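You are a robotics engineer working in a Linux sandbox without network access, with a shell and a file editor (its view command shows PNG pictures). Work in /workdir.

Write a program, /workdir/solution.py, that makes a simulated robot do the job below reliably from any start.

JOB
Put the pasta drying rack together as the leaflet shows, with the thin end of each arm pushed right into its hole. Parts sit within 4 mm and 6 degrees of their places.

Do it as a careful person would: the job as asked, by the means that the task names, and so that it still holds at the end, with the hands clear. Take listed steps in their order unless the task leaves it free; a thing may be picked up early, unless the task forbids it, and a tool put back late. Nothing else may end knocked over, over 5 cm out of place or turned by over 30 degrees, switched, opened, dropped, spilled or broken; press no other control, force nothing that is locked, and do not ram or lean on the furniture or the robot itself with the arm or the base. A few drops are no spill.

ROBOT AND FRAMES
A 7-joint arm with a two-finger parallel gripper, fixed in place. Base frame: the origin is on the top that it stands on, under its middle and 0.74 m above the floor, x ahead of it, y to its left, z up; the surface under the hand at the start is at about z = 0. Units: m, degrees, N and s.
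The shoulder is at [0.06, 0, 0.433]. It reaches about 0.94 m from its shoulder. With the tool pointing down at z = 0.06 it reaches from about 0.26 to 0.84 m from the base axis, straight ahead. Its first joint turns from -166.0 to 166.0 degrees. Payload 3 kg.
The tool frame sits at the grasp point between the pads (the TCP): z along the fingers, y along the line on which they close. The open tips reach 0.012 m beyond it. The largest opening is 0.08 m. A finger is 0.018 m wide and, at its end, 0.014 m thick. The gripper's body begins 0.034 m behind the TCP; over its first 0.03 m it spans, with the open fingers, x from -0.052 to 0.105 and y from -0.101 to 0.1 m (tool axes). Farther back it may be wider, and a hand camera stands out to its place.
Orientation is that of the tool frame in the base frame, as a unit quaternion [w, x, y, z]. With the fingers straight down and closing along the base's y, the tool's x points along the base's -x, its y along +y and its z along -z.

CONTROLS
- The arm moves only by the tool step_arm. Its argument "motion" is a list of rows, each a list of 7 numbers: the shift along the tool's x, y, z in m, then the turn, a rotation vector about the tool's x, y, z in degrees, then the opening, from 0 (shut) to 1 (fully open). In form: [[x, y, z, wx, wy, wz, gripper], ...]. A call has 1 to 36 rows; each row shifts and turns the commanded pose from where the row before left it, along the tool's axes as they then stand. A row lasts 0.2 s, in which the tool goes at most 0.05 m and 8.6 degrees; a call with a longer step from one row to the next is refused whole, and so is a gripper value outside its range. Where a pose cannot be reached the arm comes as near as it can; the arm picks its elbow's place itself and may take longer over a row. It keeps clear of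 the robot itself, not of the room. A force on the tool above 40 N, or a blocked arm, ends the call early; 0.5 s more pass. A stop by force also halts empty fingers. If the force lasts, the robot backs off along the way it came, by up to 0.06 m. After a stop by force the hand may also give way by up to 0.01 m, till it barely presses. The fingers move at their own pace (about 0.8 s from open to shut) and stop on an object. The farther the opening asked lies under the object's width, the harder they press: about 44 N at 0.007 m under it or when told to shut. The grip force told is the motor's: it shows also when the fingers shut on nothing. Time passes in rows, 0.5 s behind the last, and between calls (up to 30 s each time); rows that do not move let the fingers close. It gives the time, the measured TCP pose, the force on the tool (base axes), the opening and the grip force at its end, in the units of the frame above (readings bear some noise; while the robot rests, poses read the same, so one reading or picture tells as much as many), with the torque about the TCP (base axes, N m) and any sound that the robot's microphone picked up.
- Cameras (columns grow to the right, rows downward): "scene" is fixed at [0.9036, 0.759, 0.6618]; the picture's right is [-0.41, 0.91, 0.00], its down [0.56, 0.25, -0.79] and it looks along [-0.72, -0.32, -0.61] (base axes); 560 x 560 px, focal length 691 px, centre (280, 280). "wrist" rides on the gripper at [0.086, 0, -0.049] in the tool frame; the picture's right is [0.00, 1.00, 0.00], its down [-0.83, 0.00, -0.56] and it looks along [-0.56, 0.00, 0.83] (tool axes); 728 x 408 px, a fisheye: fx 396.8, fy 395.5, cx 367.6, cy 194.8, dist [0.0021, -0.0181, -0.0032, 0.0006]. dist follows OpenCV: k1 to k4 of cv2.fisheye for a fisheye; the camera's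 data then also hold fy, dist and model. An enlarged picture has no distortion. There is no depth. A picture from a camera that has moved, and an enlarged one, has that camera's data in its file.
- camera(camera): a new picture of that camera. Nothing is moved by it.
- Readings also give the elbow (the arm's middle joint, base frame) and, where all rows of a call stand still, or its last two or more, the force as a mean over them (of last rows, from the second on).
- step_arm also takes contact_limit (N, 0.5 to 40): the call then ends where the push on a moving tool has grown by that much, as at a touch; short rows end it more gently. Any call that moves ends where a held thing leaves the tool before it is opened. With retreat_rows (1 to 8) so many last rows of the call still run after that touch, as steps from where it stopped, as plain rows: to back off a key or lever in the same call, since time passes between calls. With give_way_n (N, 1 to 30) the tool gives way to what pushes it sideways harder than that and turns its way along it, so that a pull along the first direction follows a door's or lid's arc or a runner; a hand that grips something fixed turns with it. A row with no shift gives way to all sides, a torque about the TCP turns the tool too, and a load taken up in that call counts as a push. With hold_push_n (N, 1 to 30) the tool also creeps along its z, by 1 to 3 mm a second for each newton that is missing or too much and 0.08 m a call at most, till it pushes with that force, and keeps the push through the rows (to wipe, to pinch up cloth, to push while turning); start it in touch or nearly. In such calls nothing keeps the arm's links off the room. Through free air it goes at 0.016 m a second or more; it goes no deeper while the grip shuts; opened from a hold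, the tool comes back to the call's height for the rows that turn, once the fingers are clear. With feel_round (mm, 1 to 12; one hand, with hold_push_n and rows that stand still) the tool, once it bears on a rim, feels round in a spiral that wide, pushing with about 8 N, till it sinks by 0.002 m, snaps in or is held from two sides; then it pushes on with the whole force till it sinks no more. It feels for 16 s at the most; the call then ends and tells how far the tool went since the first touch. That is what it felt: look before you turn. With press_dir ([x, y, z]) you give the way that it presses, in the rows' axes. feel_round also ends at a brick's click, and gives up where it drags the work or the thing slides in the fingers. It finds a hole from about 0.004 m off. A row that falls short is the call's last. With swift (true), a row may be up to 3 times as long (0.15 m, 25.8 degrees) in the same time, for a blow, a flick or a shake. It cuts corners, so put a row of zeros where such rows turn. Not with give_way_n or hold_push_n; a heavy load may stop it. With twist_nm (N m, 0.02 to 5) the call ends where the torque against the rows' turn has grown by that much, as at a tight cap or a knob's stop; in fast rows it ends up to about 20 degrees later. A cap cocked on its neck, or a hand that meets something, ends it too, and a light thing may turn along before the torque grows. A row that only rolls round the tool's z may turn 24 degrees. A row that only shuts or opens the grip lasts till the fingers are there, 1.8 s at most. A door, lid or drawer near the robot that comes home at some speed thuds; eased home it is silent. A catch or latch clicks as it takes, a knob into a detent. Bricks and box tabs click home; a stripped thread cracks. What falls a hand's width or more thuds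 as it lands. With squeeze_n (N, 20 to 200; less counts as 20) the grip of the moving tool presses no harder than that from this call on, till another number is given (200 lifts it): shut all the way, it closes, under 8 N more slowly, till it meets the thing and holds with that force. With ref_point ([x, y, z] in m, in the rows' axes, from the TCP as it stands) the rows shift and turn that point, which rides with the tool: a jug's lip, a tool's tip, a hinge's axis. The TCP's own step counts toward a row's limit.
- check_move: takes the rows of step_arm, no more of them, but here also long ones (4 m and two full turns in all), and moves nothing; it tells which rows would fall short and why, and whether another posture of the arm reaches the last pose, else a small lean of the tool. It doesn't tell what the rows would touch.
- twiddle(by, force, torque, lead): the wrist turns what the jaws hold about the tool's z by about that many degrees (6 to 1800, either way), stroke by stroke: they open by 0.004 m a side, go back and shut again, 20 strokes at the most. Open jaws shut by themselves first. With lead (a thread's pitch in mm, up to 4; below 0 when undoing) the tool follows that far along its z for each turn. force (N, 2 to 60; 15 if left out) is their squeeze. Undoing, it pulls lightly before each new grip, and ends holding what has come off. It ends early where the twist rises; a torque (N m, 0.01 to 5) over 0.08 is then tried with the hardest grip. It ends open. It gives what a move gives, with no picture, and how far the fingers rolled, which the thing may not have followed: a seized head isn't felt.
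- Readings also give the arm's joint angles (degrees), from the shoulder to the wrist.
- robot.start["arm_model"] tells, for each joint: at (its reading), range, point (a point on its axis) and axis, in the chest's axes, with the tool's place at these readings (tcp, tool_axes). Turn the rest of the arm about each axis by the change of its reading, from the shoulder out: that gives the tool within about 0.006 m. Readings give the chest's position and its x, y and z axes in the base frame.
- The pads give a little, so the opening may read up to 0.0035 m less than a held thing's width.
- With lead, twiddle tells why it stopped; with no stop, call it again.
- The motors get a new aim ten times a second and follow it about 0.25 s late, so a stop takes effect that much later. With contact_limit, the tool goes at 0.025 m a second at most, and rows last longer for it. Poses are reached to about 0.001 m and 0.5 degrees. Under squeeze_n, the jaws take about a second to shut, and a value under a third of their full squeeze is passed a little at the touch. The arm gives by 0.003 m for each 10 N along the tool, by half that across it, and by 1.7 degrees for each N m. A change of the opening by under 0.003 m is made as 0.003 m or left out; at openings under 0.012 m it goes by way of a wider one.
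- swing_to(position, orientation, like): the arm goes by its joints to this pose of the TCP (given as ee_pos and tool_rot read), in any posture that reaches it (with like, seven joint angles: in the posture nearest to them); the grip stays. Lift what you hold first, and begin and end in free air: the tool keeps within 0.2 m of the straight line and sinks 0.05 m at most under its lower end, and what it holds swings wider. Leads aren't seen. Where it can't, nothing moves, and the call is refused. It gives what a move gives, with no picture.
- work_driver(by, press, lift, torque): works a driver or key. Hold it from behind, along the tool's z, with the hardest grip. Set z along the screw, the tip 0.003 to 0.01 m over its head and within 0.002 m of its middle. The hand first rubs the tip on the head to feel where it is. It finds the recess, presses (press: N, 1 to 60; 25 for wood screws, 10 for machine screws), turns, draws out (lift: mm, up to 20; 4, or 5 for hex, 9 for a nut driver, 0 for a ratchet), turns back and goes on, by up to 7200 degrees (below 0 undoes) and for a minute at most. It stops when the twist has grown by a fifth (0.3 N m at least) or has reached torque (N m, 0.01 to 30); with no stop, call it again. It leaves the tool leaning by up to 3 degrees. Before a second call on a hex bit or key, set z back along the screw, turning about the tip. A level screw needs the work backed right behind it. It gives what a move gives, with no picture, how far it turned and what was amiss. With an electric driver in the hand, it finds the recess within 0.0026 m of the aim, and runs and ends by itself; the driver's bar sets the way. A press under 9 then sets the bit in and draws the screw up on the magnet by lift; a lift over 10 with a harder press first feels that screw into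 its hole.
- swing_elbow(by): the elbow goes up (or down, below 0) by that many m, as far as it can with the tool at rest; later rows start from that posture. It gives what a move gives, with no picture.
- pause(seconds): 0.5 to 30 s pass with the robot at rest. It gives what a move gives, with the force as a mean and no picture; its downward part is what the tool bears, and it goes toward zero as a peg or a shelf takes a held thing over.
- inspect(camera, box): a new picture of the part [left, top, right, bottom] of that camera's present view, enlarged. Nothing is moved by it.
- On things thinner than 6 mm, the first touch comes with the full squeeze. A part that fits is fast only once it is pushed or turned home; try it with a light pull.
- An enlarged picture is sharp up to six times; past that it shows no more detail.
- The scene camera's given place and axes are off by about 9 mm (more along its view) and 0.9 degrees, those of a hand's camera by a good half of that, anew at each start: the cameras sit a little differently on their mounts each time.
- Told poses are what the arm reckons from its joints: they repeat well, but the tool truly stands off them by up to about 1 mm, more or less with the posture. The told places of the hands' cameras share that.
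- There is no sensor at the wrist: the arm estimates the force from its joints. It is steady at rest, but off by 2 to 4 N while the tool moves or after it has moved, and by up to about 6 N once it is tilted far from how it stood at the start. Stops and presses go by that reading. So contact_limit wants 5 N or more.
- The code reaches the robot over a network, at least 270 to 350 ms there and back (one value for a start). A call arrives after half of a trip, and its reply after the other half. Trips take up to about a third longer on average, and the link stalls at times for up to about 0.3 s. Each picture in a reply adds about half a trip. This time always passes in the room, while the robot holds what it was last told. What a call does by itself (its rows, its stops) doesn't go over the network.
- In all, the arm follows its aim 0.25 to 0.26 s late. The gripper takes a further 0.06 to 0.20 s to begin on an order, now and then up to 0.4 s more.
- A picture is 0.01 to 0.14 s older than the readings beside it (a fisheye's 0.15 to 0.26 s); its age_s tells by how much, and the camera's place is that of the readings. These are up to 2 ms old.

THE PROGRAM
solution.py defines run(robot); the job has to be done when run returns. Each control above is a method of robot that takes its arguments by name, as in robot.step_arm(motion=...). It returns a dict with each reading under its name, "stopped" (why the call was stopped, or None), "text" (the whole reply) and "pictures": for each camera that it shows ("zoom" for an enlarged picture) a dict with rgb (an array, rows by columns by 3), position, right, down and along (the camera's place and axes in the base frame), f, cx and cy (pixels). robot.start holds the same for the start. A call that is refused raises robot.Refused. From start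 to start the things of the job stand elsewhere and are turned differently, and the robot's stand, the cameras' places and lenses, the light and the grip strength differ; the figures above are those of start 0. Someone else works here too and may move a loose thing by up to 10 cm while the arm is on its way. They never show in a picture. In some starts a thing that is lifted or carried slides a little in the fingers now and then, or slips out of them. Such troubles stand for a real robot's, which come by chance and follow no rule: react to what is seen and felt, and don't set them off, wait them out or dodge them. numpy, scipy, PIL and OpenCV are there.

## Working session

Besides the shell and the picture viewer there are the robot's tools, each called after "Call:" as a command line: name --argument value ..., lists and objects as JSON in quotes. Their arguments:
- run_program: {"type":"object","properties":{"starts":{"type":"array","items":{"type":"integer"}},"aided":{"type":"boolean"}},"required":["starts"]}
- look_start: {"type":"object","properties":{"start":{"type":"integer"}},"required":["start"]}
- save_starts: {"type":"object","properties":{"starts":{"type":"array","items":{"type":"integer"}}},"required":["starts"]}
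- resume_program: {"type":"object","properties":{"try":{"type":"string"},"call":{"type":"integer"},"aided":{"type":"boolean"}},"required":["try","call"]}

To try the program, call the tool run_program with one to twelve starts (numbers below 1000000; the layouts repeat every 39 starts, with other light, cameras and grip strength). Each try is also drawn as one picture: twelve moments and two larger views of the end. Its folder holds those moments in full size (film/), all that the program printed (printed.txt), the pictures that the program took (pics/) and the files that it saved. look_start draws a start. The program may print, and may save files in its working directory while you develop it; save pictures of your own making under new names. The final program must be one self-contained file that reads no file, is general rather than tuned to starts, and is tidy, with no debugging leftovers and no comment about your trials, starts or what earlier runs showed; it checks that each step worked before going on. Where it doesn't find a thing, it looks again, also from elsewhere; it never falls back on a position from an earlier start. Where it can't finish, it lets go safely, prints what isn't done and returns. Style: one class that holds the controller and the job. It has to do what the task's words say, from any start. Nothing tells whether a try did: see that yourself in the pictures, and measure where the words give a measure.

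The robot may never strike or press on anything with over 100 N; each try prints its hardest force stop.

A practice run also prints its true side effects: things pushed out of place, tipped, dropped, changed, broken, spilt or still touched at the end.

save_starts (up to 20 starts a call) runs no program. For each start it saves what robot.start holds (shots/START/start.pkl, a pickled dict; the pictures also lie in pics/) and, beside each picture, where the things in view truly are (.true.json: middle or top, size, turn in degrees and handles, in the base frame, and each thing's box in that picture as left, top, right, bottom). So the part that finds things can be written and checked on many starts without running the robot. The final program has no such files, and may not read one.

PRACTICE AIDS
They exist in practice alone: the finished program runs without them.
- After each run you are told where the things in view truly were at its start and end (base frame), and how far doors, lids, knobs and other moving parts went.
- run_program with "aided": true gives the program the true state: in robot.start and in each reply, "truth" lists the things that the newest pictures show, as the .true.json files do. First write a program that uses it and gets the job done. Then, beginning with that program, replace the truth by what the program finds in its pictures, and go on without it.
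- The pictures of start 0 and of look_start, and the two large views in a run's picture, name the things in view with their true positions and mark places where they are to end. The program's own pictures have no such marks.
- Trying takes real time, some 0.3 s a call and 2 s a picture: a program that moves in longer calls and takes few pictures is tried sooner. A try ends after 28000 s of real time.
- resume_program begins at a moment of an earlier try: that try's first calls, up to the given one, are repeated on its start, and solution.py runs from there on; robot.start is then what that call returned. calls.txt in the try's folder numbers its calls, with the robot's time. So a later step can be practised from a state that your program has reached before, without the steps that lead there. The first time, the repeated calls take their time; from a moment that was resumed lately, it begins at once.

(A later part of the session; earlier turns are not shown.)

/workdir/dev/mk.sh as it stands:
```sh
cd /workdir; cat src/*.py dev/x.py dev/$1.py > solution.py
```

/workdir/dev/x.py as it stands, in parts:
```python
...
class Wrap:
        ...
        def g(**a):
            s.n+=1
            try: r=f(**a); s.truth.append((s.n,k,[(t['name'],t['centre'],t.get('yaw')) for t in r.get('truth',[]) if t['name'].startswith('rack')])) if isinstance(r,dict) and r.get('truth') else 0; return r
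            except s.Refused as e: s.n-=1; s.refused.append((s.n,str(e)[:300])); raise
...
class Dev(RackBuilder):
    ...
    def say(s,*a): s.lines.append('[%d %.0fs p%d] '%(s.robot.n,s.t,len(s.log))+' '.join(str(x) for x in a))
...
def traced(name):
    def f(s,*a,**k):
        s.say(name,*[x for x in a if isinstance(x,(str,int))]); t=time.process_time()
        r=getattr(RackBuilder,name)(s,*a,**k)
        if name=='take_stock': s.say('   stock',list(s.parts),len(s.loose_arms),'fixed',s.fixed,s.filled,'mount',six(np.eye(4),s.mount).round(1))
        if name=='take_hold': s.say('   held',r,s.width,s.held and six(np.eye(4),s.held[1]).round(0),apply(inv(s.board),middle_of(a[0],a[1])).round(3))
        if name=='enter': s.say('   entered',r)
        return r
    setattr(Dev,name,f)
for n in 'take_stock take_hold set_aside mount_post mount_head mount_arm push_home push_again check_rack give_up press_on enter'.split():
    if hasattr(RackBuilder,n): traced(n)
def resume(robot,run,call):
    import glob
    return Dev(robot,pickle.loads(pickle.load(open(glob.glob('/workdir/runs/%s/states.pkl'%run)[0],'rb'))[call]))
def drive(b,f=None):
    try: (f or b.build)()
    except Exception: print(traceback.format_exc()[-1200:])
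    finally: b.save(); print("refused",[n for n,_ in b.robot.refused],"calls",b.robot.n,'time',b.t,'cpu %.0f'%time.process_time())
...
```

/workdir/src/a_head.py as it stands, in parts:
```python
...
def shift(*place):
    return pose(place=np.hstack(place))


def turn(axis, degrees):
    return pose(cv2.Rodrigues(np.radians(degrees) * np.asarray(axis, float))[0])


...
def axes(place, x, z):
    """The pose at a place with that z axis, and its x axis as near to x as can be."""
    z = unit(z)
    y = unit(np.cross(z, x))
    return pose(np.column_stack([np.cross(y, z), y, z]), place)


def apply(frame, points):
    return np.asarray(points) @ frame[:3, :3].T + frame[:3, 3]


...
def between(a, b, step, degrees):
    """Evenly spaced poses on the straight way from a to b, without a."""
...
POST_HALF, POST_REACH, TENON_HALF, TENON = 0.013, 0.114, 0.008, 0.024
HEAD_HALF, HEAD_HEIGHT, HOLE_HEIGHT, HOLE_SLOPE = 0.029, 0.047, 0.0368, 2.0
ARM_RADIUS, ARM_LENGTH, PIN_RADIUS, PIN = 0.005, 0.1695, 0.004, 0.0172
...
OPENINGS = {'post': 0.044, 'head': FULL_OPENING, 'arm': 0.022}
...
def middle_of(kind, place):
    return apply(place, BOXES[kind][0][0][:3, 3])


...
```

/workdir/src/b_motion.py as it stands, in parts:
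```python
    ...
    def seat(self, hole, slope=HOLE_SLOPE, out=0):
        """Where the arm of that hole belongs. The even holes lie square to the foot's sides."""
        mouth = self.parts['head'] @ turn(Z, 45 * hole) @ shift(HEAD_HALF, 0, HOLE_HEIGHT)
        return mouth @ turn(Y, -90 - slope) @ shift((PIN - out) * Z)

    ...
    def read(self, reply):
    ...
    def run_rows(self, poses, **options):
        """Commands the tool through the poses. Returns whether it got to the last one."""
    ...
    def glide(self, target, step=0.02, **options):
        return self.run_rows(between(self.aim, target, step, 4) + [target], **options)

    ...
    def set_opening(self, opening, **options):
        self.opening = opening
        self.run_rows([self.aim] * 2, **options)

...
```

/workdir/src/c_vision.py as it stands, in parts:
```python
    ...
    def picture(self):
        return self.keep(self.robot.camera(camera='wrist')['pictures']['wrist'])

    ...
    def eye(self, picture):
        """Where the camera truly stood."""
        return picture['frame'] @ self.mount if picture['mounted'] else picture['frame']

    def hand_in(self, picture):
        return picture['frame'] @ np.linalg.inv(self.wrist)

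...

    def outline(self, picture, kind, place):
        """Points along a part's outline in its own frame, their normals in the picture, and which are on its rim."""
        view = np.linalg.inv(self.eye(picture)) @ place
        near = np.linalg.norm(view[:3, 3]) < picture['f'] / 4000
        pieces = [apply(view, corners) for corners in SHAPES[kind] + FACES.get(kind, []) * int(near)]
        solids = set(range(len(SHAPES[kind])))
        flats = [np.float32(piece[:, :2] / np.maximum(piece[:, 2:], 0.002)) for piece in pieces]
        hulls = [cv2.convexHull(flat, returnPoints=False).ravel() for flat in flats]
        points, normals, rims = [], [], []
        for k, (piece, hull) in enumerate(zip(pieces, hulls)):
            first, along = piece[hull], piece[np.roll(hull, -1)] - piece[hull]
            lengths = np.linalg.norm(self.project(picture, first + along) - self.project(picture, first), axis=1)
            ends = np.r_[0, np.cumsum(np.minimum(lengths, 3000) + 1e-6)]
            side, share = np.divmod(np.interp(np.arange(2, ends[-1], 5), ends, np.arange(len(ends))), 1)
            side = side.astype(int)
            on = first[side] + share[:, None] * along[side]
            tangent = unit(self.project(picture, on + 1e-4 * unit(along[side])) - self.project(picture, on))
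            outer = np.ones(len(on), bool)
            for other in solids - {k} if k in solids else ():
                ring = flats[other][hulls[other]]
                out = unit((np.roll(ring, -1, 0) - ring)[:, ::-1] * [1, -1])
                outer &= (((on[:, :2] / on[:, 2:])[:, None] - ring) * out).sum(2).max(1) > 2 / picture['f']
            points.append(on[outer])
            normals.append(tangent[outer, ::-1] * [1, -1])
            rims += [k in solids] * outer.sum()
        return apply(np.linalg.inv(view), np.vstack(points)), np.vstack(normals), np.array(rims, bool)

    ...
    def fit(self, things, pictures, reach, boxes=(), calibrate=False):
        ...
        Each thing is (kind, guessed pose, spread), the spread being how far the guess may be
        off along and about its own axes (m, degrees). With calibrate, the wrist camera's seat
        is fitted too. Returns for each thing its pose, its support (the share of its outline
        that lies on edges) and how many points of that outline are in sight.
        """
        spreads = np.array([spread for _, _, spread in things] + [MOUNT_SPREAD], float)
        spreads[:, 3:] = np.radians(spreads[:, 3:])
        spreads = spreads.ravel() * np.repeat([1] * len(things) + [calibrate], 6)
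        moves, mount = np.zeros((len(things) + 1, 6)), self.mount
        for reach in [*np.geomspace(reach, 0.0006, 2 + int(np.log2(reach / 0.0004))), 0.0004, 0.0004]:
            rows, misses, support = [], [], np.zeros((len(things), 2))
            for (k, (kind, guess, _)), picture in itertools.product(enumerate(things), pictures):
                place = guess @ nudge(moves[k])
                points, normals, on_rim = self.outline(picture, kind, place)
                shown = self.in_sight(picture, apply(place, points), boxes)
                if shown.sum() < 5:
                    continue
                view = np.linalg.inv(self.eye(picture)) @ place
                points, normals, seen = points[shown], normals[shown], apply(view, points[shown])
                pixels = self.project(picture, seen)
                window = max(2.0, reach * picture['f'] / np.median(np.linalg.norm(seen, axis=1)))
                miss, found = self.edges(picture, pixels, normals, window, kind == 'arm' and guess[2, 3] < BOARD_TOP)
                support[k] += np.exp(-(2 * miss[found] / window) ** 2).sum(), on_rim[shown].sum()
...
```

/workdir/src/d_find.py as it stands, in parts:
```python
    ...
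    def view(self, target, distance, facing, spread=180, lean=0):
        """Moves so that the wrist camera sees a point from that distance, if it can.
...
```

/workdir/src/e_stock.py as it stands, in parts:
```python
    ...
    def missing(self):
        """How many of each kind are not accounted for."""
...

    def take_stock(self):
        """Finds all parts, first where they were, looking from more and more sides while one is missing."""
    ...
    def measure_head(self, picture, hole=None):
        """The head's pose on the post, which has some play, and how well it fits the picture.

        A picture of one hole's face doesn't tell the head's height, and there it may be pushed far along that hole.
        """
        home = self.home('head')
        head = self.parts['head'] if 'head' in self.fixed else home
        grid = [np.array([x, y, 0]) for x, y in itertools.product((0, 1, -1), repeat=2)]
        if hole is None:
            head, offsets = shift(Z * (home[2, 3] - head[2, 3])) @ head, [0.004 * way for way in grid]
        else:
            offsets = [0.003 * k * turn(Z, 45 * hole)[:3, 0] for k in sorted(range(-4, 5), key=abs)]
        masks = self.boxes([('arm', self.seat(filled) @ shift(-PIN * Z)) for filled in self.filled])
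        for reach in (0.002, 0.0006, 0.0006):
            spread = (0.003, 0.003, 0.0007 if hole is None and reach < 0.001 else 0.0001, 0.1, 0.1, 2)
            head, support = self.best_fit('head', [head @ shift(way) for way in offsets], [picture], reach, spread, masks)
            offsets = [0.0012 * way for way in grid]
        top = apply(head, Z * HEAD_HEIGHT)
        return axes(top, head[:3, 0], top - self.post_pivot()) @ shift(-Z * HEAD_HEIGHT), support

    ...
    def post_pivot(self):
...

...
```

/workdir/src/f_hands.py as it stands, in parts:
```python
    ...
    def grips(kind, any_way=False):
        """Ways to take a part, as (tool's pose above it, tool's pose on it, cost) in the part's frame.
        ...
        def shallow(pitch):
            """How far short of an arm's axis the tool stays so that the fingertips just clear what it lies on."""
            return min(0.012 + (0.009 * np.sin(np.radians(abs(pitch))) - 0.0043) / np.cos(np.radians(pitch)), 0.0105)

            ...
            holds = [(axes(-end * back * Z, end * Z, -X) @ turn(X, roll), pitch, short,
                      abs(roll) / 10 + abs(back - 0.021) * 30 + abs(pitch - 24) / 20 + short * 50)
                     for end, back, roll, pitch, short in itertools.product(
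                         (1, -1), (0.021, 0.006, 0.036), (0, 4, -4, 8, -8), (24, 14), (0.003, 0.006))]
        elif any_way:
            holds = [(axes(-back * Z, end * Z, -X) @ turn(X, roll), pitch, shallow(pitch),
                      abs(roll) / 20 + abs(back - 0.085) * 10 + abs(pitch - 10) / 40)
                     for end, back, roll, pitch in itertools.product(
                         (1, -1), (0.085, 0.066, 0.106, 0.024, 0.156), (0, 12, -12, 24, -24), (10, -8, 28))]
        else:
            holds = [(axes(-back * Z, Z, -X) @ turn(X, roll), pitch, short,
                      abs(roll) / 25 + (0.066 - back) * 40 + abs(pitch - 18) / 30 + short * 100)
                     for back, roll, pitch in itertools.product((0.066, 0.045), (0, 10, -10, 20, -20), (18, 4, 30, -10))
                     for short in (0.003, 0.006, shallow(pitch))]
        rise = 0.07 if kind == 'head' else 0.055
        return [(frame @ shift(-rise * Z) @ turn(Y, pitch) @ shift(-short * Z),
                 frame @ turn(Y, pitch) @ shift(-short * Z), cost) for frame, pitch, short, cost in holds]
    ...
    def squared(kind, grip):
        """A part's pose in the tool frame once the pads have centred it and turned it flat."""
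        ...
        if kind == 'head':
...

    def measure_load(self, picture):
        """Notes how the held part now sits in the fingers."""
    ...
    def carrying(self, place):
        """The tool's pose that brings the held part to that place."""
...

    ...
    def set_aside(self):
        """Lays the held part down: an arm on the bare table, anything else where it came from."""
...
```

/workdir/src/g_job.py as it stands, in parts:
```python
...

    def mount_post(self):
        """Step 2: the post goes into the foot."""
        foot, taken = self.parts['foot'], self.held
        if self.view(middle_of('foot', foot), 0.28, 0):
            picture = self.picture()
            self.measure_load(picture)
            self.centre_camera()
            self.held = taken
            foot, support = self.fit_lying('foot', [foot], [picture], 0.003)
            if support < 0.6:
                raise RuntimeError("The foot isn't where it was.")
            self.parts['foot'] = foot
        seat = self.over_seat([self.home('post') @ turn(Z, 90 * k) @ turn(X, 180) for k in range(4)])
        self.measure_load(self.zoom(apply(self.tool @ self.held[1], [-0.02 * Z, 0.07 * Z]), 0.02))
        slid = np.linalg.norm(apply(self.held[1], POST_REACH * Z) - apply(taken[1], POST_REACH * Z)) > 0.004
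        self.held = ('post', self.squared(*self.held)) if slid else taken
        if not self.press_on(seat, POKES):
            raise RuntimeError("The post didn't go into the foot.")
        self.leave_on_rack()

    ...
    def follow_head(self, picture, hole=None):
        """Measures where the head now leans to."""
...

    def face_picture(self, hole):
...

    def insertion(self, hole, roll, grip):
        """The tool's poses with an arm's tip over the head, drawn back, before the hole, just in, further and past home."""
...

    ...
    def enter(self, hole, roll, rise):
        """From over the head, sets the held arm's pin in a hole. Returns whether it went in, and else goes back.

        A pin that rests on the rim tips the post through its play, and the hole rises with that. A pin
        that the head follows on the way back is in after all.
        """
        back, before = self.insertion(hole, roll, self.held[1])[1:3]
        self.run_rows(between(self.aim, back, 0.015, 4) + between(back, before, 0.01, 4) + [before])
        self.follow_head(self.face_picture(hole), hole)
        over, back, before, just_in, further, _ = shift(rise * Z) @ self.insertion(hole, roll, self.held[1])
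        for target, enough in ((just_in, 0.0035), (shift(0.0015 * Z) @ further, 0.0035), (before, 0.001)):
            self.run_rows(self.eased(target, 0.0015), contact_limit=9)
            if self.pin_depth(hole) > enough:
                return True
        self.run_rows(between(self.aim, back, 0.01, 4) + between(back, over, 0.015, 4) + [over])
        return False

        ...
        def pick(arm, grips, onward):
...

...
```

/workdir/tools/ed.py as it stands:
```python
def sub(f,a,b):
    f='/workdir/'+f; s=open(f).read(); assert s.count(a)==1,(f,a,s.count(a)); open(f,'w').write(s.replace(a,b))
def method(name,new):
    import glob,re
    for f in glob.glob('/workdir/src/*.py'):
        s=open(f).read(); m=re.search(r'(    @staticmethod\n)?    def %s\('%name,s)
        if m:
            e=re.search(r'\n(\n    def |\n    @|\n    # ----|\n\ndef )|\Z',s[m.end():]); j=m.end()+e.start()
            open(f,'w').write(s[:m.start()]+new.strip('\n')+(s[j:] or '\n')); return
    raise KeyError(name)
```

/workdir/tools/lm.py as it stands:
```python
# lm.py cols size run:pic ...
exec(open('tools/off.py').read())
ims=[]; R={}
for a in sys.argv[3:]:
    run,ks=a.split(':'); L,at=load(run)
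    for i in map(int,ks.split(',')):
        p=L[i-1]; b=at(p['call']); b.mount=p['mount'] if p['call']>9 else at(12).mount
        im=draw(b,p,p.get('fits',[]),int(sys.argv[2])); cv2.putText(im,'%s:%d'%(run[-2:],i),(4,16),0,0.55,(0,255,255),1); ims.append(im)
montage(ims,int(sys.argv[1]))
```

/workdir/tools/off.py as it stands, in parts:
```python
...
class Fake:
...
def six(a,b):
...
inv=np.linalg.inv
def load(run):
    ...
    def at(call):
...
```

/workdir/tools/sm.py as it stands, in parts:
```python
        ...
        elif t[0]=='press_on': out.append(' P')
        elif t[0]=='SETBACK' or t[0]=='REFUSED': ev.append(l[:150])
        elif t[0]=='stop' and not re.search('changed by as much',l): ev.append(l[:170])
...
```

View /workdir/out/b.png

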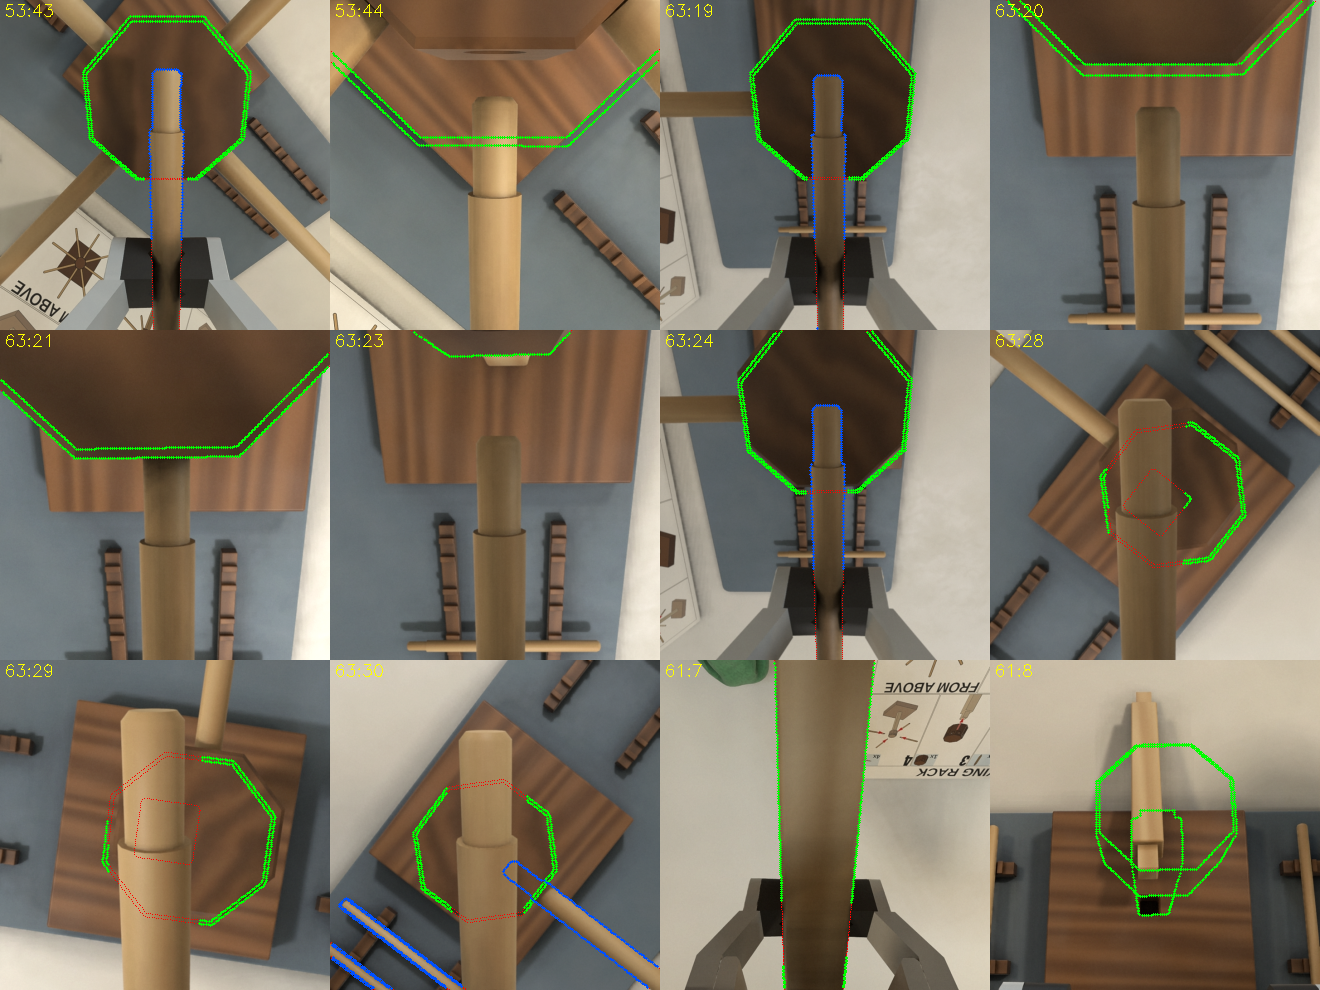

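```bash
cd /workdir && cat > tools/hs.py <<'EOF'
exec(open('tools/off.py').read())
import re
D=[]; low=[]; sup=[]
for run in sorted(sum([glob.glob('runs/%s*'%a) for a in sys.argv[1:]],[])):
    T=open(run+'/trace.txt').read().splitlines(); L=pickle.load(open(run+'/log.pkl','rb'))
    for i,l in enumerate(T):
        m=re.match(r'\[(\d+) \d+s p(\d+)\] enter (\d)',l)
        if m:
            k=int(m[2]); f=[{a:(v,s) for a,v,s in L[j].get('fits',[])} for j in (k-1,k)]
            if 'head' in f[0] and 'head' in f[1]:
                h=turn(Z,45*int(m[3]))@shift(HEAD_HALF,0,HOLE_HEIGHT); d=six(f[0]['head'][0]@h,f[1]['head'][0]@h); D.append(d)
                if abs(d[1])>0.7 or abs(d[0])>1.5: print(run[5:],k,k+1,d.round(1),'%.2f %.2f'%(f[0]['head'][1],f[1]['head'][1]))
        m=re.match(r'\[(\d+) \d+s p(\d+)\]    fit measure_head head (\S+)',l)
        if m and float(m[3])<1.0 and int(m[2])>12: low.append('%s:%s(%s)'%(run[-2:],m[2],m[3]))
        m=re.match(r'\[(\d+) \d+s p(\d+)\]    depth (\S+)',l)
        if m and float(m[3])>18.6: sup.append('%s:%s(%s)'%(run[-2:],m[2],m[3]))
D=np.array(D); print(len(D),np.median(D,0),np.percentile(abs(D),[68,95],axis=0)); print(*low); print(*sup)
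EOF
python3 tools/hs.py 029 031
```

```text
029_start46 32 33 [-0.9 -0.7 -0.1 -0.2  0.3 -0. ] 0.88 1.89
029_start52 20 21 [ 0.1 -0.8  0.1 -0.2 -0.1  0. ] 0.83 1.37
031_start53 43 44 [14.1 -0.3 -0.1 -0.1  0.1 -0.1] 1.73 0.53
031_start63 19 20 [ 1.6  1.2  0.  -0.3 -0.1  0.2] 1.48 0.83
146 [ 0.045 -0.085 -0.024 -0.105  0.069 -0.02 ] [[0.213 0.234 0.136 0.186 0.196 0.107]
 [0.575 0.477 0.286 0.394 0.401 0.269]]
41:29(0.92) 41:58(0.90) 46:14(0.80) 46:27(0.98) 46:32(0.88) 47:54(0.90) 47:60(0.88) 52:20(0.83) 52:22(0.69) 52:23(0.93) 52:26(0.89) 52:32(0.87) 52:44(0.83) 52:50(0.78) 52:56(0.87) 52:62(0.84) 54:37(0.88) 54:49(0.83) 54:55(0.82) 55:30(0.98) 55:64(0.85) 53:44(0.53) 53:54(0.99) 53:56(0.94) 53:68(0.91) 57:13(0.25) 58:13(0.11) 59:54(0.83) 59:60(0.85) 60:13(0.83) 60:25(0.86) 60:32(0.82) 61:14(0.17) 61:20(0.07) 61:23(0.89) 61:30(0.93) 61:42(0.80) 61:80(0.93) 62:45(0.92) 62:46(0.99) 62:47(0.92) 62:62(0.79) 63:20(0.83) 63:23(0.77) 63:24(0.55) 63:28(0.46) 63:29(0.39) 63:37(0.86) 63:38(0.88) 63:65(0.85) 63:74(0.98) 65:29(0.99) 65:30(0.93) 66:39(0.86) 66:57(0.77) 67:63(0.91) 68:25(0.97) 68:46(0.85)
41:49(19.7) 46:54(18.7) 47:51(20.1) 54:28(18.9) 55:61(20.0) 53:65(19.3) 57:52(18.8) 58:59(18.7) 59:51(19.5) 61:60(19.2) 66:54(21.0) 67:58(19.3) 68:55(21.2)
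```

```bash
cd /workdir && python3 tools/lm.py 4 330 029_start41:49 029_start47:51 031_start66:54 031_start68:55 029_start52:20,22 031_start66:57 031_start62:62 031_start63:37,38 031_start61:5,6
```

```text
(no output)
```

View /workdir/out/a.png

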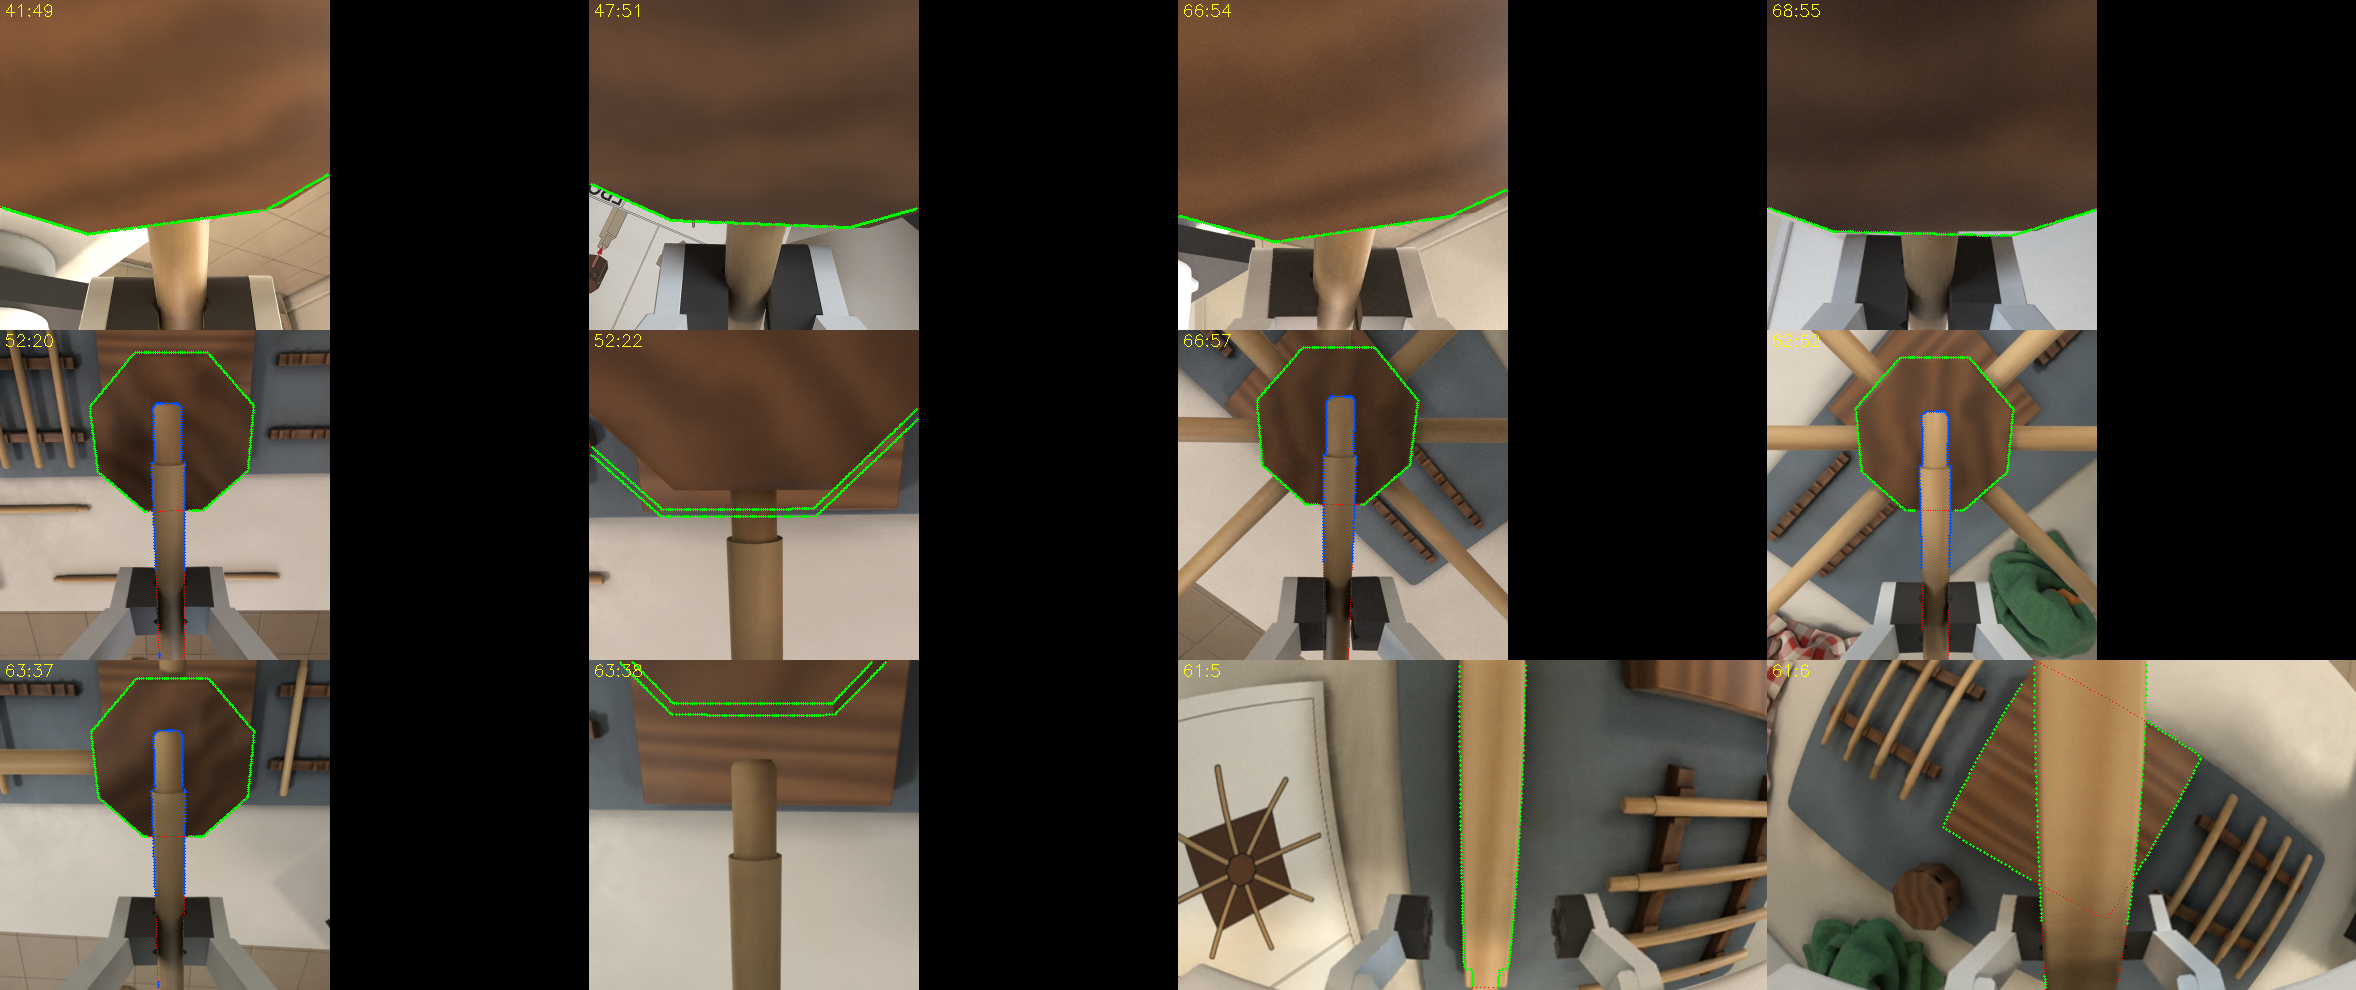

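```bash
cd /workdir && cat > tools/hset.py <<'EOF'
# re-runs measure_head on all face pictures of runs; prints outliers
exec(open('tools/off.py').read())
import re
R=[]
for run in sorted(sum([glob.glob('runs/%s*'%a) for a in sys.argv[1:]],[])):
    T=open(run+'/trace.txt').read().splitlines(); L,at=load(run[5:]); phase=None
    for i,l in enumerate(T):
        m=re.match(r'\[(\d+) \d+s p(\d+)\] +(\S+) ?(\S*)',l)
        if not m: continue
        k=int(m[2])
        if m[3]=='enter': hole=int(m[4]); phase='in'; head={a:v for a,v,s in L[k-1]['fits']}['head']
        if m[3]=='push_again': phase=None
        if m[3]=='push_home' and phase: phase='home'
        if m[3]=='depth' and phase:
            p=L[k-1]; b=at(p['call']); b.mount=p['mount']; top=apply(head,Z*HEAD_HEIGHT)
            b.parts['head']=axes(top,head[:3,0],top-b.post_pivot())@shift(-Z*HEAD_HEIGHT)
            h,s=b.measure_head(p,hole); seat=h@inv(b.parts['head'])@b.seat(hole); t=(inv(seat)@b.hand_in(p)@p['load'][1])[:3,3]*1e3
            R.append((phase,t[2]+17.2,t[1],s))
            if (phase=='in' and not 5.5<t[2]+17.2<9.5) or (phase=='home' and not 15.7<t[2]+17.2<18.5) or abs(t[1])>1.2 or s<0.8: print('%s:%d %s old %s new %.1f y %.1f s %.2f'%(run[-2:],k,phase,m[4],t[2]+17.2,t[1],s),flush=True)
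for ph in('in','home'):
    a=np.array([r[1:] for r in R if r[0]==ph]); print(ph,len(a),np.percentile(a,[2,16,50,84,98],axis=0).T)
EOF
cat > /tmp/e.py <<'EOF'
exec(open('tools/ed.py').read())
sub('src/g_job.py',"""        back, before = self.insertion(hole, roll, self.held[1])[1:3]
        self.run_rows(between(self.aim, back, 0.015, 4) + between(back, before, 0.01, 4) + [before])
        self.follow_head(self.face_picture(hole), hole)
        over, back, before, just_in, further, _ = shift(rise * Z) @ self.insertion(hole, roll, self.held[1])
""","""        over, back, before, just_in, further, _ = shift(rise * Z) @ self.insertion(hole, roll, self.held[1])
        self.run_rows(between(self.aim, back, 0.015, 4) + between(back, before, 0.01, 4) + [before])
""")
sub('src/c_vision.py',"""    def outline(self, picture, kind, place):""","""    def outline(self, picture, kind, place, fine=True):""")
sub('src/c_vision.py',"""        near = np.linalg.norm(view[:3, 3]) < picture['f'] / 4000""","""        near = fine and np.linalg.norm(view[:3, 3]) < picture['f'] / 4000""")
sub('src/c_vision.py',"""        moves, mount = np.zeros((len(things) + 1, 6)), self.mount""","""        moves, mount, fine = np.zeros((len(things) + 1, 6)), self.mount, reach < 0.001""")
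sub('src/c_vision.py',"self.outline(picture, kind, place)\n","self.outline(picture, kind, place, fine)\n")
sub('src/e_stock.py',"""            offsets = [0.0012 * way for way in grid]
        top = apply(head, Z * HEAD_HEIGHT)
        return axes(top, head[:3, 0], top - self.post_pivot()) @ shift(-Z * HEAD_HEIGHT), support""","""            top, offsets = apply(head, Z * HEAD_HEIGHT), [0.0012 * way for way in grid]
            head = axes(top, head[:3, 0], top - self.post_pivot()) @ shift(-Z * HEAD_HEIGHT)
        return head, support""")
EOF
python3 /tmp/e.py; (time python3 tools/hset.py 029 > out/h1.txt) 2>&1 | grep real & python3 tools/hset.py 031 > out/h2.txt; wait; cat out/h1.txt out/h2.txt
```

```text
real	1m19.734s
41:49 home old 19.7 new 19.1 y 0.1 s 1.60
46:34 in old 1.8 new 1.8 y -0.3 s 2.15
46:35 in old 10.3 new 10.3 y -0.2 s 1.79
46:60 home old 18.6 new 18.6 y -0.3 s 1.77
47:51 home old 20.1 new 19.4 y -0.4 s 1.54
55:61 home old 20.0 new 19.0 y 0.1 s 1.60
in 49 [[ 5.972  6.668  7.349  7.876  8.655]
 [-0.506 -0.312 -0.15   0.333  0.401]
 [ 1.271  1.428  1.786  1.923  2.   ]]
home 48 [[16.231 16.428 16.598 17.446 19.117]
 [-0.859 -0.445 -0.173  0.312  0.551]
 [ 1.114  1.349  1.626  1.818  1.971]]
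53:65 home old 19.3 new 18.8 y 0.1 s 1.60
57:21 home old 15.8 new 14.5 y 0.2 s 1.52
57:31 in old 2.3 new 2.1 y -0.5 s 1.73
57:33 home old 15.7 new 15.1 y -0.3 s 1.77
57:70 home old 16.0 new 15.7 y 0.1 s 1.90
58:58 in old 9.3 new 9.6 y 0.1 s 1.69
59:51 home old 19.5 new 18.7 y -0.4 s 1.75
60:27 in old 2.4 new 2.3 y 0.4 s 1.21
60:28 in old 10.3 new 10.3 y 0.3 s 1.29
60:34 in old 2.4 new 2.3 y 0.4 s 1.89
60:35 in old 10.4 new 10.4 y 0.5 s 1.66
63:21 in old 1.9 new 1.8 y 1.0 s 1.36
63:22 in old 1.9 new 1.7 y 1.2 s 1.31
63:23 in old -15.1 new -16.7 y 0.5 s 0.84
63:33 in old 10.6 new 10.8 y 0.5 s 1.79
63:74 home old 15.6 new 14.3 y -0.1 s 1.02
66:54 home old 21.0 new 20.5 y -0.6 s 1.53
67:45 home old 15.4 new 15.1 y -0.5 s 1.36
67:58 home old 19.3 new 18.9 y 0.2 s 1.55
68:16 home old 14.3 new 14.1 y -0.0 s 1.78
68:55 home old 21.2 new 21.4 y -0.8 s 1.41
in 102 [[ 1.781  6.489  7.116  7.741 10.283]
 [-0.51  -0.359  0.058  0.36   0.543]
 [ 0.998  1.359  1.698  1.918  1.986]]
home 100 [[14.465 16.39  16.527 17.289 18.968]
 [-0.517 -0.332  0.113  0.464  0.641]
 [ 1.031  1.282  1.594  1.816  1.935]]
```

```bash
cd /workdir && cat > /tmp/e.py <<'EOF'
exec(open('tools/ed.py').read())
sub('src/g_job.py',"""        self.held = ('post', self.squared(*self.held)) if slid else taken
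""","""        self.held = ('post', self.squared(*self.held)) if slid else taken
        self.feel_end(seat)
""")
sub('src/g_job.py',"""    def mount_post(self):""","""    def feel_end(self, seat):
        \"\"\"Touches the foot beside its socket to learn where the held post ends, which the camera can't see.\"\"\"
        target = self.carrying(shift(Z * TENON) @ seat @ shift(0.02, 0, 0))
        self.glide(shift(0.03 * Z) @ target, 0.01)
        if self.glide(shift(-0.035 * Z) @ target, 0.002, contact_limit=9):
            raise RuntimeError("The post doesn't reach down to the foot.")
        self.held = 'post', self.held[1] @ shift(Z * (self.tool[2, 3] - target[2, 3]))
        self.glide(shift(0.012 * Z) @ self.aim, 0.006)

    def mount_post(self):""")
sub('src/f_hands.py',"""            return min(0.012 + (0.009 * np.sin(np.radians(abs(pitch))) - 0.0043) / np.cos(np.radians(pitch)), 0.0105)""","""            return 0.012 + (0.009 * np.sin(np.radians(abs(pitch))) - 0.0043) / np.cos(np.radians(pitch))""")
sub('src/f_hands.py',"""                         (1, -1), (0.085, 0.066, 0.106, 0.024, 0.156), (0, 12, -12, 24, -24), (10, -8, 28))]""","""                         (1, -1), (0.085, 0.066, 0.106, 0.024, 0.156), (0, 12, -12, 24, -24), (10, -8, 28, 44, 60))]""")
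sub('dev/x.py',"press_on enter'","press_on enter feel_end'")
sub('dev/x.py',"        if name=='enter':","        if name=='feel_end': s.say('   grip',six(np.eye(4),s.held[1]).round(1))\n        if name=='enter':")
EOF
python3 /tmp/e.py; sed -n '/def grips/,/def move_part/p' src/f_hands.py; grep -B4 "slipped" runs/031*/trace.txt | grep -v fit | cut -c10-150
```

```text
    def grips(kind, any_way=False):
        """Ways to take a part, as (tool's pose above it, tool's pose on it, cost) in the part's frame.

        The wrist camera faces the end that goes in. With any_way, an arm may be taken
        as it can only be laid elsewhere.
        """
        def shallow(pitch):
            """How far short of an arm's axis the tool stays so that the fingertips just clear what it lies on."""
            return 0.012 + (0.009 * np.sin(np.radians(abs(pitch))) - 0.0043) / np.cos(np.radians(pitch))

        if kind == 'head':
            holds = [(turn(Z, 45 * k) @ shift(Z * (HEAD_HEIGHT - 0.016)) @ turn(X, 180), pitch, 0, abs(pitch) / 15)
                     for k in range(8) for pitch in (0, 12, -12, 24, -24)]
        elif kind == 'post':
            holds = [(axes(-end * back * Z, end * Z, -X) @ turn(X, roll), pitch, short,
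                      abs(roll) / 10 + abs(back - 0.021) * 30 + abs(pitch - 24) / 20 + short * 50)
                     for end, back, roll, pitch, short in itertools.product(
                         (1, -1), (0.021, 0.006, 0.036), (0, 4, -4, 8, -8), (24, 14), (0.003, 0.006))]
        elif any_way:
            holds = [(axes(-back * Z, end * Z, -X) @ turn(X, roll), pitch, shallow(pitch),
                      abs(roll) / 20 + abs(back - 0.085) * 10 + abs(pitch - 10) / 40)
                     for end, back, roll, pitch in itertools.product(
                         (1, -1), (0.085, 0.066, 0.106, 0.024, 0.156), (0, 12, -12, 24, -24), (10, -8, 28, 44, 60))]
        else:
            holds = [(axes(-back * Z, Z, -X) @ turn(X, roll), pitch, short,
                      abs(roll) / 25 + (0.066 - back) * 40 + abs(pitch - 18) / 30 + short * 100)
                     for back, roll, pitch in itertools.product((0.066, 0.045), (0, 10, -10, 20, -20), (18, 4, 30, -10))
                     for short in (0.003, 0.006, shallow(pitch))]
        rise = 0.07 if kind == 'head' else 0.055
        return [(frame @ shift(-rise * Z) @ turn(Y, pitch) @ shift(-short * Z),
                 frame @ turn(Y, pitch) @ shift(-short * Z), cost) for frame, pitch, short, cost in holds]

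    def move_part(self, kind, old, new):
start57/trace.txt-[10 21s p4] take_hold post
start57/trace.txt-[16 43s p5]    held True 0.0257 [19.  0. 14.  0. 66.  0.] [-0.17  0.1   0.03]
start57/trace.txt-[17 45s p5]    stop stopped in row 5: the held thing left the tool; the commanded pose is  z 77.7 F [-2.4, -0.5, 0.5] w 0.0
start57/trace.txt:[17 45s p5] SETBACK The post slipped out of the fingers.

start61/trace.txt-[153 364s p38]    held True 0.0089 [62.  0. 24.  0. 72.  0.] [ 0.23 -0.04  0.03]
start61/trace.txt-[154 366s p38] mount_arm
start61/trace.txt-[156 370s p38]    stop the held thing left the tool; the commanded pose is now the measured o z 304.6 F [0.0, 1.1, -0.6] w 
start61/trace.txt:[156 370s p38] SETBACK The arm slipped out of the fingers.

start62/trace.txt-[146 359s p35]    held True 0.0087 [62.  0. 30.  0. 72.  0.] [ 0.14 -0.34  0.01]
start62/trace.txt-[147 361s p35] mount_arm
start62/trace.txt-[149 366s p35]    stop the held thing left the tool; the commanded pose is now the measured o z 340.1 F [-0.4, 1.6, -0.7] w
start62/trace.txt:[149 366s p35] SETBACK The arm slipped out of the fingers.

start67/trace.txt-[71 172s p16]    held True 0.0086 [84.  0. 24.  0. 80.  0.] [-0.24 -0.04  0.03]
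start67/trace.txt-[72 174s p16] set_aside
start67/trace.txt-[74 183s p16]    stop the held thing left the tool; the commanded pose is now the measured o z 86.2 F [0.9, -1.1, -0.8] w 0
start67/trace.txt:[74 183s p16] SETBACK The arm slipped out of the fingers.
```

```bash
cd /workdir && grep -n "plan\|mount_arm" runs/031_start65/trace.txt | head -7 | cut -c1-220; cat > dev/g2.py <<'EOF'
def run(robot):
    b=resume(robot,'031_start65',CALL)
    def f():
        allg=b.grips('arm',any_way=True)
        for pitch,back in ((28,0.085),(44,0.085),(60,0.085),(44,0.156),(60,0.024),(60,0.156)):
            G=[g for g in allg if abs(np.degrees(np.arccos(-g[1][0,2]))-pitch)<1 and abs(g[1][1,1])>0.999 and abs(-(g[1]@shift(0,0,g[1][0,3]/-g[1][0,2]))[2,3]-back)<0.002]
            try:
                for arm in [a for a in b.loose_arms if a[2,3]<0.01]*2:
                    arm=min(b.loose_arms,key=lambda a:np.linalg.norm(a[:3,3]-arm[:3,3]))
                    if b.pick('arm',arm,G) and b.held: break
                if not b.held: b.say('not picked',pitch,back,len(G)); continue
                b.measure_load(b.picture()); b.say('PITCH',pitch,back,b.width,six(np.eye(4),b.held[1]).round(1))
                b.view(b.board[:3,3],0.46,0)
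                b.measure_load(b.picture()); b.say('   after',b.width,six(np.eye(4),b.held[1]).round(1))
                b.set_aside()
            except RuntimeError as e: b.say('ERR',e); b.take_stock()
    drive(b,f)
EOF
```

```text
25:[47 102s p11]    plan [-0.14 -0.04]>2 [-0.19 -0.04]>6 [ 0.24 -0.04]>4 [ 0.19 -0.04]>0 [-0.23 -0.04]>1* [ 0.15 -0.05]>3* [-0.28 -0.04]>5* [ 0.28 -0.05]>7*
32:[64 150s p13]    plan [-0.14 -0.04]>2 [-0.19 -0.04]>6 [ 0.24 -0.04]>4 [ 0.19 -0.04]>0 [ 0.15 -0.05]>1* [-0.28 -0.04]>5* [ 0.28 -0.05]>7* [ 0.14 -0.3 ]>3
39:[78 190s p15]    plan [-0.14 -0.04]>2 [-0.19 -0.04]>6 [ 0.24 -0.04]>4 [ 0.19 -0.04]>0 [-0.   -0.34]>1 [-0.28 -0.04]>3* [ 0.28 -0.05]>5* [ 0.14 -0.3 ]>7
46:[94 235s p17]    plan [-0.14 -0.04]>2 [-0.19 -0.04]>6 [ 0.24 -0.04]>4 [ 0.19 -0.04]>0 [ 0.14 -0.3 ]>3 [-0.   -0.34]>7 [-0.05 -0.3 ]>1 [ 0.28 -0.05]>5*
53:[108 271s p19]    plan [-0.14 -0.04]>2 [-0.19 -0.04]>6 [ 0.24 -0.04]>4 [ 0.19 -0.04]>0 [-0.05 -0.3 ]>3 [ 0.14 -0.3 ]>5 [-0.   -0.34]>1 [-0.22 -0.34]>7
58:[114 289s p20] mount_arm
71:[127 315s p25]    plan [-0.19 -0.04]>6 [ 0.24 -0.04]>4 [ 0.19 -0.04]>0 [ 0.14 -0.3 ]>3 [-0.05 -0.3 ]>1 [-0.   -0.34]>5 [-0.22 -0.34]>7
```

```bash
cd /workdir && sed -i 's/CALL/78/' dev/g2.py && sh dev/mk.sh g2
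```

```text
(no output)
```

Call:
resume_program --try "031_start65" --call 78

```text
start 65: the program ran to its end; ended at 269 s after 35 calls; force stops 0; side effects: none; picture: runs/032_start65/film.png
truly, at the start (base frame, m): rack foot middle [0.158, -0.49, 0.029], turned 102.0 degrees; rack post middle [0.282, -0.325, 0.025], turned -42.0 degrees; rack head middle [0.325, -0.566, 0.036], turned -91.0 degrees; rack arm middle [0.133, -0.357, 0.029], turned -177.0 degrees; rack arm middle [0.131, -0.312, 0.029], turned -177.0 degrees; rack arm middle [0.129, -0.267, 0.029], turned -177.0 degrees; rack arm middle [0.127, -0.222, 0.029], turned -177.0 degrees; rack arm middle [0.146, -0.647, 0.029], turned -177.0 degrees; rack arm middle [0.148, -0.692, 0.029], turned -177.0 degrees; rack arm middle [0.15, -0.737, 0.029], turned -177.0 degrees; rack arm middle [0.153, -0.782, 0.029], turned -177.0 degrees; drying rack board middle [0.185, -0.499, 0.014], turned -87.0 degrees; drying rack leaflet middle [0.474, -0.278, 0.133], turned -92.0 degrees; green t-shirt middle [0.483, -0.69, 0.032], its own corners (two of the hem, then the upper outer ends) [[0.404, -0.695, 0.001], [0.476, -0.686, 0.001], [0.533, -0.789, 0.001], [0.429, -0.614, 0.001]], the middle of its top edge [0.567, -0.713, 0.005], 21% lying open
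truly, at the end (base frame, m): rack foot middle [0.158, -0.49, 0.029], turned 102.0 degrees; rack post middle [0.158, -0.49, 0.136], turned 12.0 degrees; rack head middle [0.158, -0.49, 0.25], turned -78.0 degrees; rack arm middle [0.133, -0.357, 0.029], turned -177.0 degrees; rack arm middle [0.131, -0.312, 0.029], turned -177.0 degrees; rack arm middle [-0.104, -0.649, 0.005], turned -132.0 degrees; rack arm middle [0.127, -0.222, 0.029], turned -177.0 degrees; rack arm middle [-0.155, -0.515, 0.005], turned 92.0 degrees; rack arm middle [0.148, -0.692, 0.029], turned -177.0 degrees; rack arm middle [0.15, -0.737, 0.029], turned -177.0 degrees; rack arm middle [0.153, -0.782, 0.029], turned -177.0 degrees; drying rack board middle [0.185, -0.499, 0.014], turned -87.0 degrees
refused [] calls 113 time 268.4 cpu 11
```

```bash
cd /workdir && grep -v "take_stock \(arm\|head\)" runs/032*/trace.txt | cut -c1-170
```

```text
[78 190s p0] take_hold arm
[80 194s p1]    fit look_closely arm 0.89 [-0.  -1.2  0.4  0.1  0.  -0. ]
[80 194s p1]    fit look_closely arm 0.89 [-0. -0. -0.  0.  0. -0.]
[83 203s p1]    held True 0.0084 [-75.   0. -27. 154.   0. -93.] [ 0.14 -0.29  0.01]
[85 204s p2]    fit measure_load arm 0.92 [-3.  -0.1 -0.3 -0.  -0.5  0. ]
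[85 204s p2] PITCH 28 0.085 0.0084 [ -77.4    0.2  -22.2 -152.8    0.    95.1]
[88 210s p3]    fit measure_load arm 0.91 [ 0.7  0.   0.3 -0.  -0.1  0. ]
[88 210s p3]    after 0.0084 [ -77.1    0.1  -23.5 -152.9    0.    94.9]
[88 210s p3] set_aside
[91 220s p4]    fit measure_load arm 0.93 [-0.7 -0.  -0.3 -0.   0.2  0. ]
[95 228s p4] take_hold arm
[95 228s p4]    held False 0.0216 None [-0.   -0.34  0.01]
[95 228s p4] take_hold arm
[95 228s p4]    held False 0.0216 None [ 0.14 -0.29  0.01]
[95 228s p4] take_hold arm
[95 228s p4]    held False 0.0216 None [-0.   -0.34  0.01]
[95 228s p4] take_hold arm
[95 228s p4]    held False 0.0216 None [ 0.14 -0.29  0.01]
[95 228s p4] not picked 44 0.085 2
[95 228s p4] take_hold arm
[95 228s p4]    held False 0.0216 None [-0.   -0.34  0.01]
[95 228s p4] take_hold arm
[95 228s p4]    held False 0.0216 None [ 0.14 -0.29  0.01]
[95 228s p4] take_hold arm
[95 228s p4]    held False 0.0216 None [-0.   -0.34  0.01]
[95 228s p4] take_hold arm
[95 228s p4]    held False 0.0216 None [ 0.14 -0.29  0.01]
[95 228s p4] not picked 60 0.085 2
[95 228s p4] take_hold arm
[98 234s p5]    fit look_closely arm 0.89 [-0.  -0.5 -0.9  0.1  0.   0. ]
[98 234s p5]    fit look_closely arm 0.89 [-0.  0. -0.  0.  0. -0.]
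[101 243s p5]    held True 0.0084 [113.   0. 123.   0.  46.   0.] [-0.   -0.34  0.01]
[103 245s p6]    fit measure_load arm 0.95 [-0.2 -0.8 -1.5  0.3  1.   0. ]
[103 245s p6] PITCH 44 0.156 0.0084 [111.9  -0.9 120.9   0.3  47.8  -0.1]
[106 251s p7]    fit measure_load arm 0.89 [-0.2  0.1  0.5 -0.  -0.5  0. ]
[106 251s p7]    after 0.0084 [111.9  -0.8 121.9   0.3  46.9  -0.1]
[106 251s p7] set_aside
[109 260s p8]    fit measure_load arm 0.96 [-1.5  0.3 -0.3 -0.1 -0.1  0. ]
[113 268s p8] take_hold arm
[113 268s p8]    held False 0.0216 None [ 0.14 -0.29  0.01]
[113 268s p8] take_hold arm
[113 268s p8]    held False 0.0216 None [-0.   -0.34  0.01]
[113 268s p8] take_hold arm
[113 268s p8]    held False 0.0216 None [ 0.14 -0.29  0.01]
[113 268s p8] take_hold arm
[113 268s p8]    held False 0.0216 None [-0.   -0.34  0.01]
[113 268s p8] not picked 60 0.024 2
[113 268s p8] take_hold arm
[113 268s p8]    held False 0.0216 None [ 0.14 -0.29  0.01]
[113 268s p8] take_hold arm
[113 268s p8]    held False 0.0216 None [-0.   -0.34  0.01]
[113 268s p8] take_hold arm
[113 268s p8]    held False 0.0216 None [ 0.14 -0.29  0.01]
[113 268s p8] take_hold arm
[113 268s p8]    held False 0.0216 None [-0.   -0.34  0.01]
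[113 268s p8] not picked 60 0.156 2
```

```bash
cd /workdir && cat > dev/drop.py <<'EOF'
RATE={'arm':0.4,'post':0.0,'head':0.0}
class Dropper(Dev):
    drop=None; drops=0
    def lose(s):
        s.drop=None; s.drops+=1; s.say('DROP',s.held[0],'from',apply(inv(s.board),middle_of(s.held[0],s.tool@s.held[1])).round(3),'filled',s.filled)
        s.set_opening(OPENINGS[s.held[0]]); s.set_opening(0)
    def pick(s,kind,place,grips):
        r=super().pick(kind,place,grips); s.drop=None
        if s.held and s.rng.random()<RATE[kind] and s.drops<6:
            if s.rng.random()<0.25: s.lose()
            else: s.drop=s.rng.integers(1,3)
        return r
    def swing(s,p):
        if s.drop and s.held:
            s.drop-=1
            if s.drop==0:
                s.drop=None; super().swing(s.joints+s.rng.uniform(0.2,1)*(p-s.joints)); s.lose()
        return super().swing(p)
    def take_stock(s):
        old=list(s.loose_arms); super().take_stock()
        for a in s.loose_arms:
            if s.drops and not any(np.linalg.norm(middle_of('arm',a)-middle_of('arm',o))<0.008 for o in old):
                e=apply(inv(s.board)@a,[0*Z,-ARM_LENGTH*Z]); s.say('LANDED',e[0].round(3),e[1].round(3))
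        if s.missing(): s.say('MISSING',s.missing())
def run(robot):
    b=Dropper(robot); b.rng=np.random.default_rng(int(abs(robot.start['joint angles'][0]*1000+robot.start['joint angles'][3]*77))); drive(b)
EOF
sed -i "s/elif t\[0\]=='SETBACK' or t\[0\]=='REFUSED'/elif t[0] in('SETBACK','REFUSED','DROP','LANDED','MISSING') and 'slipped' not in l/" tools/sm.py; sh dev/mk.sh drop
```

```text
(no output)
```

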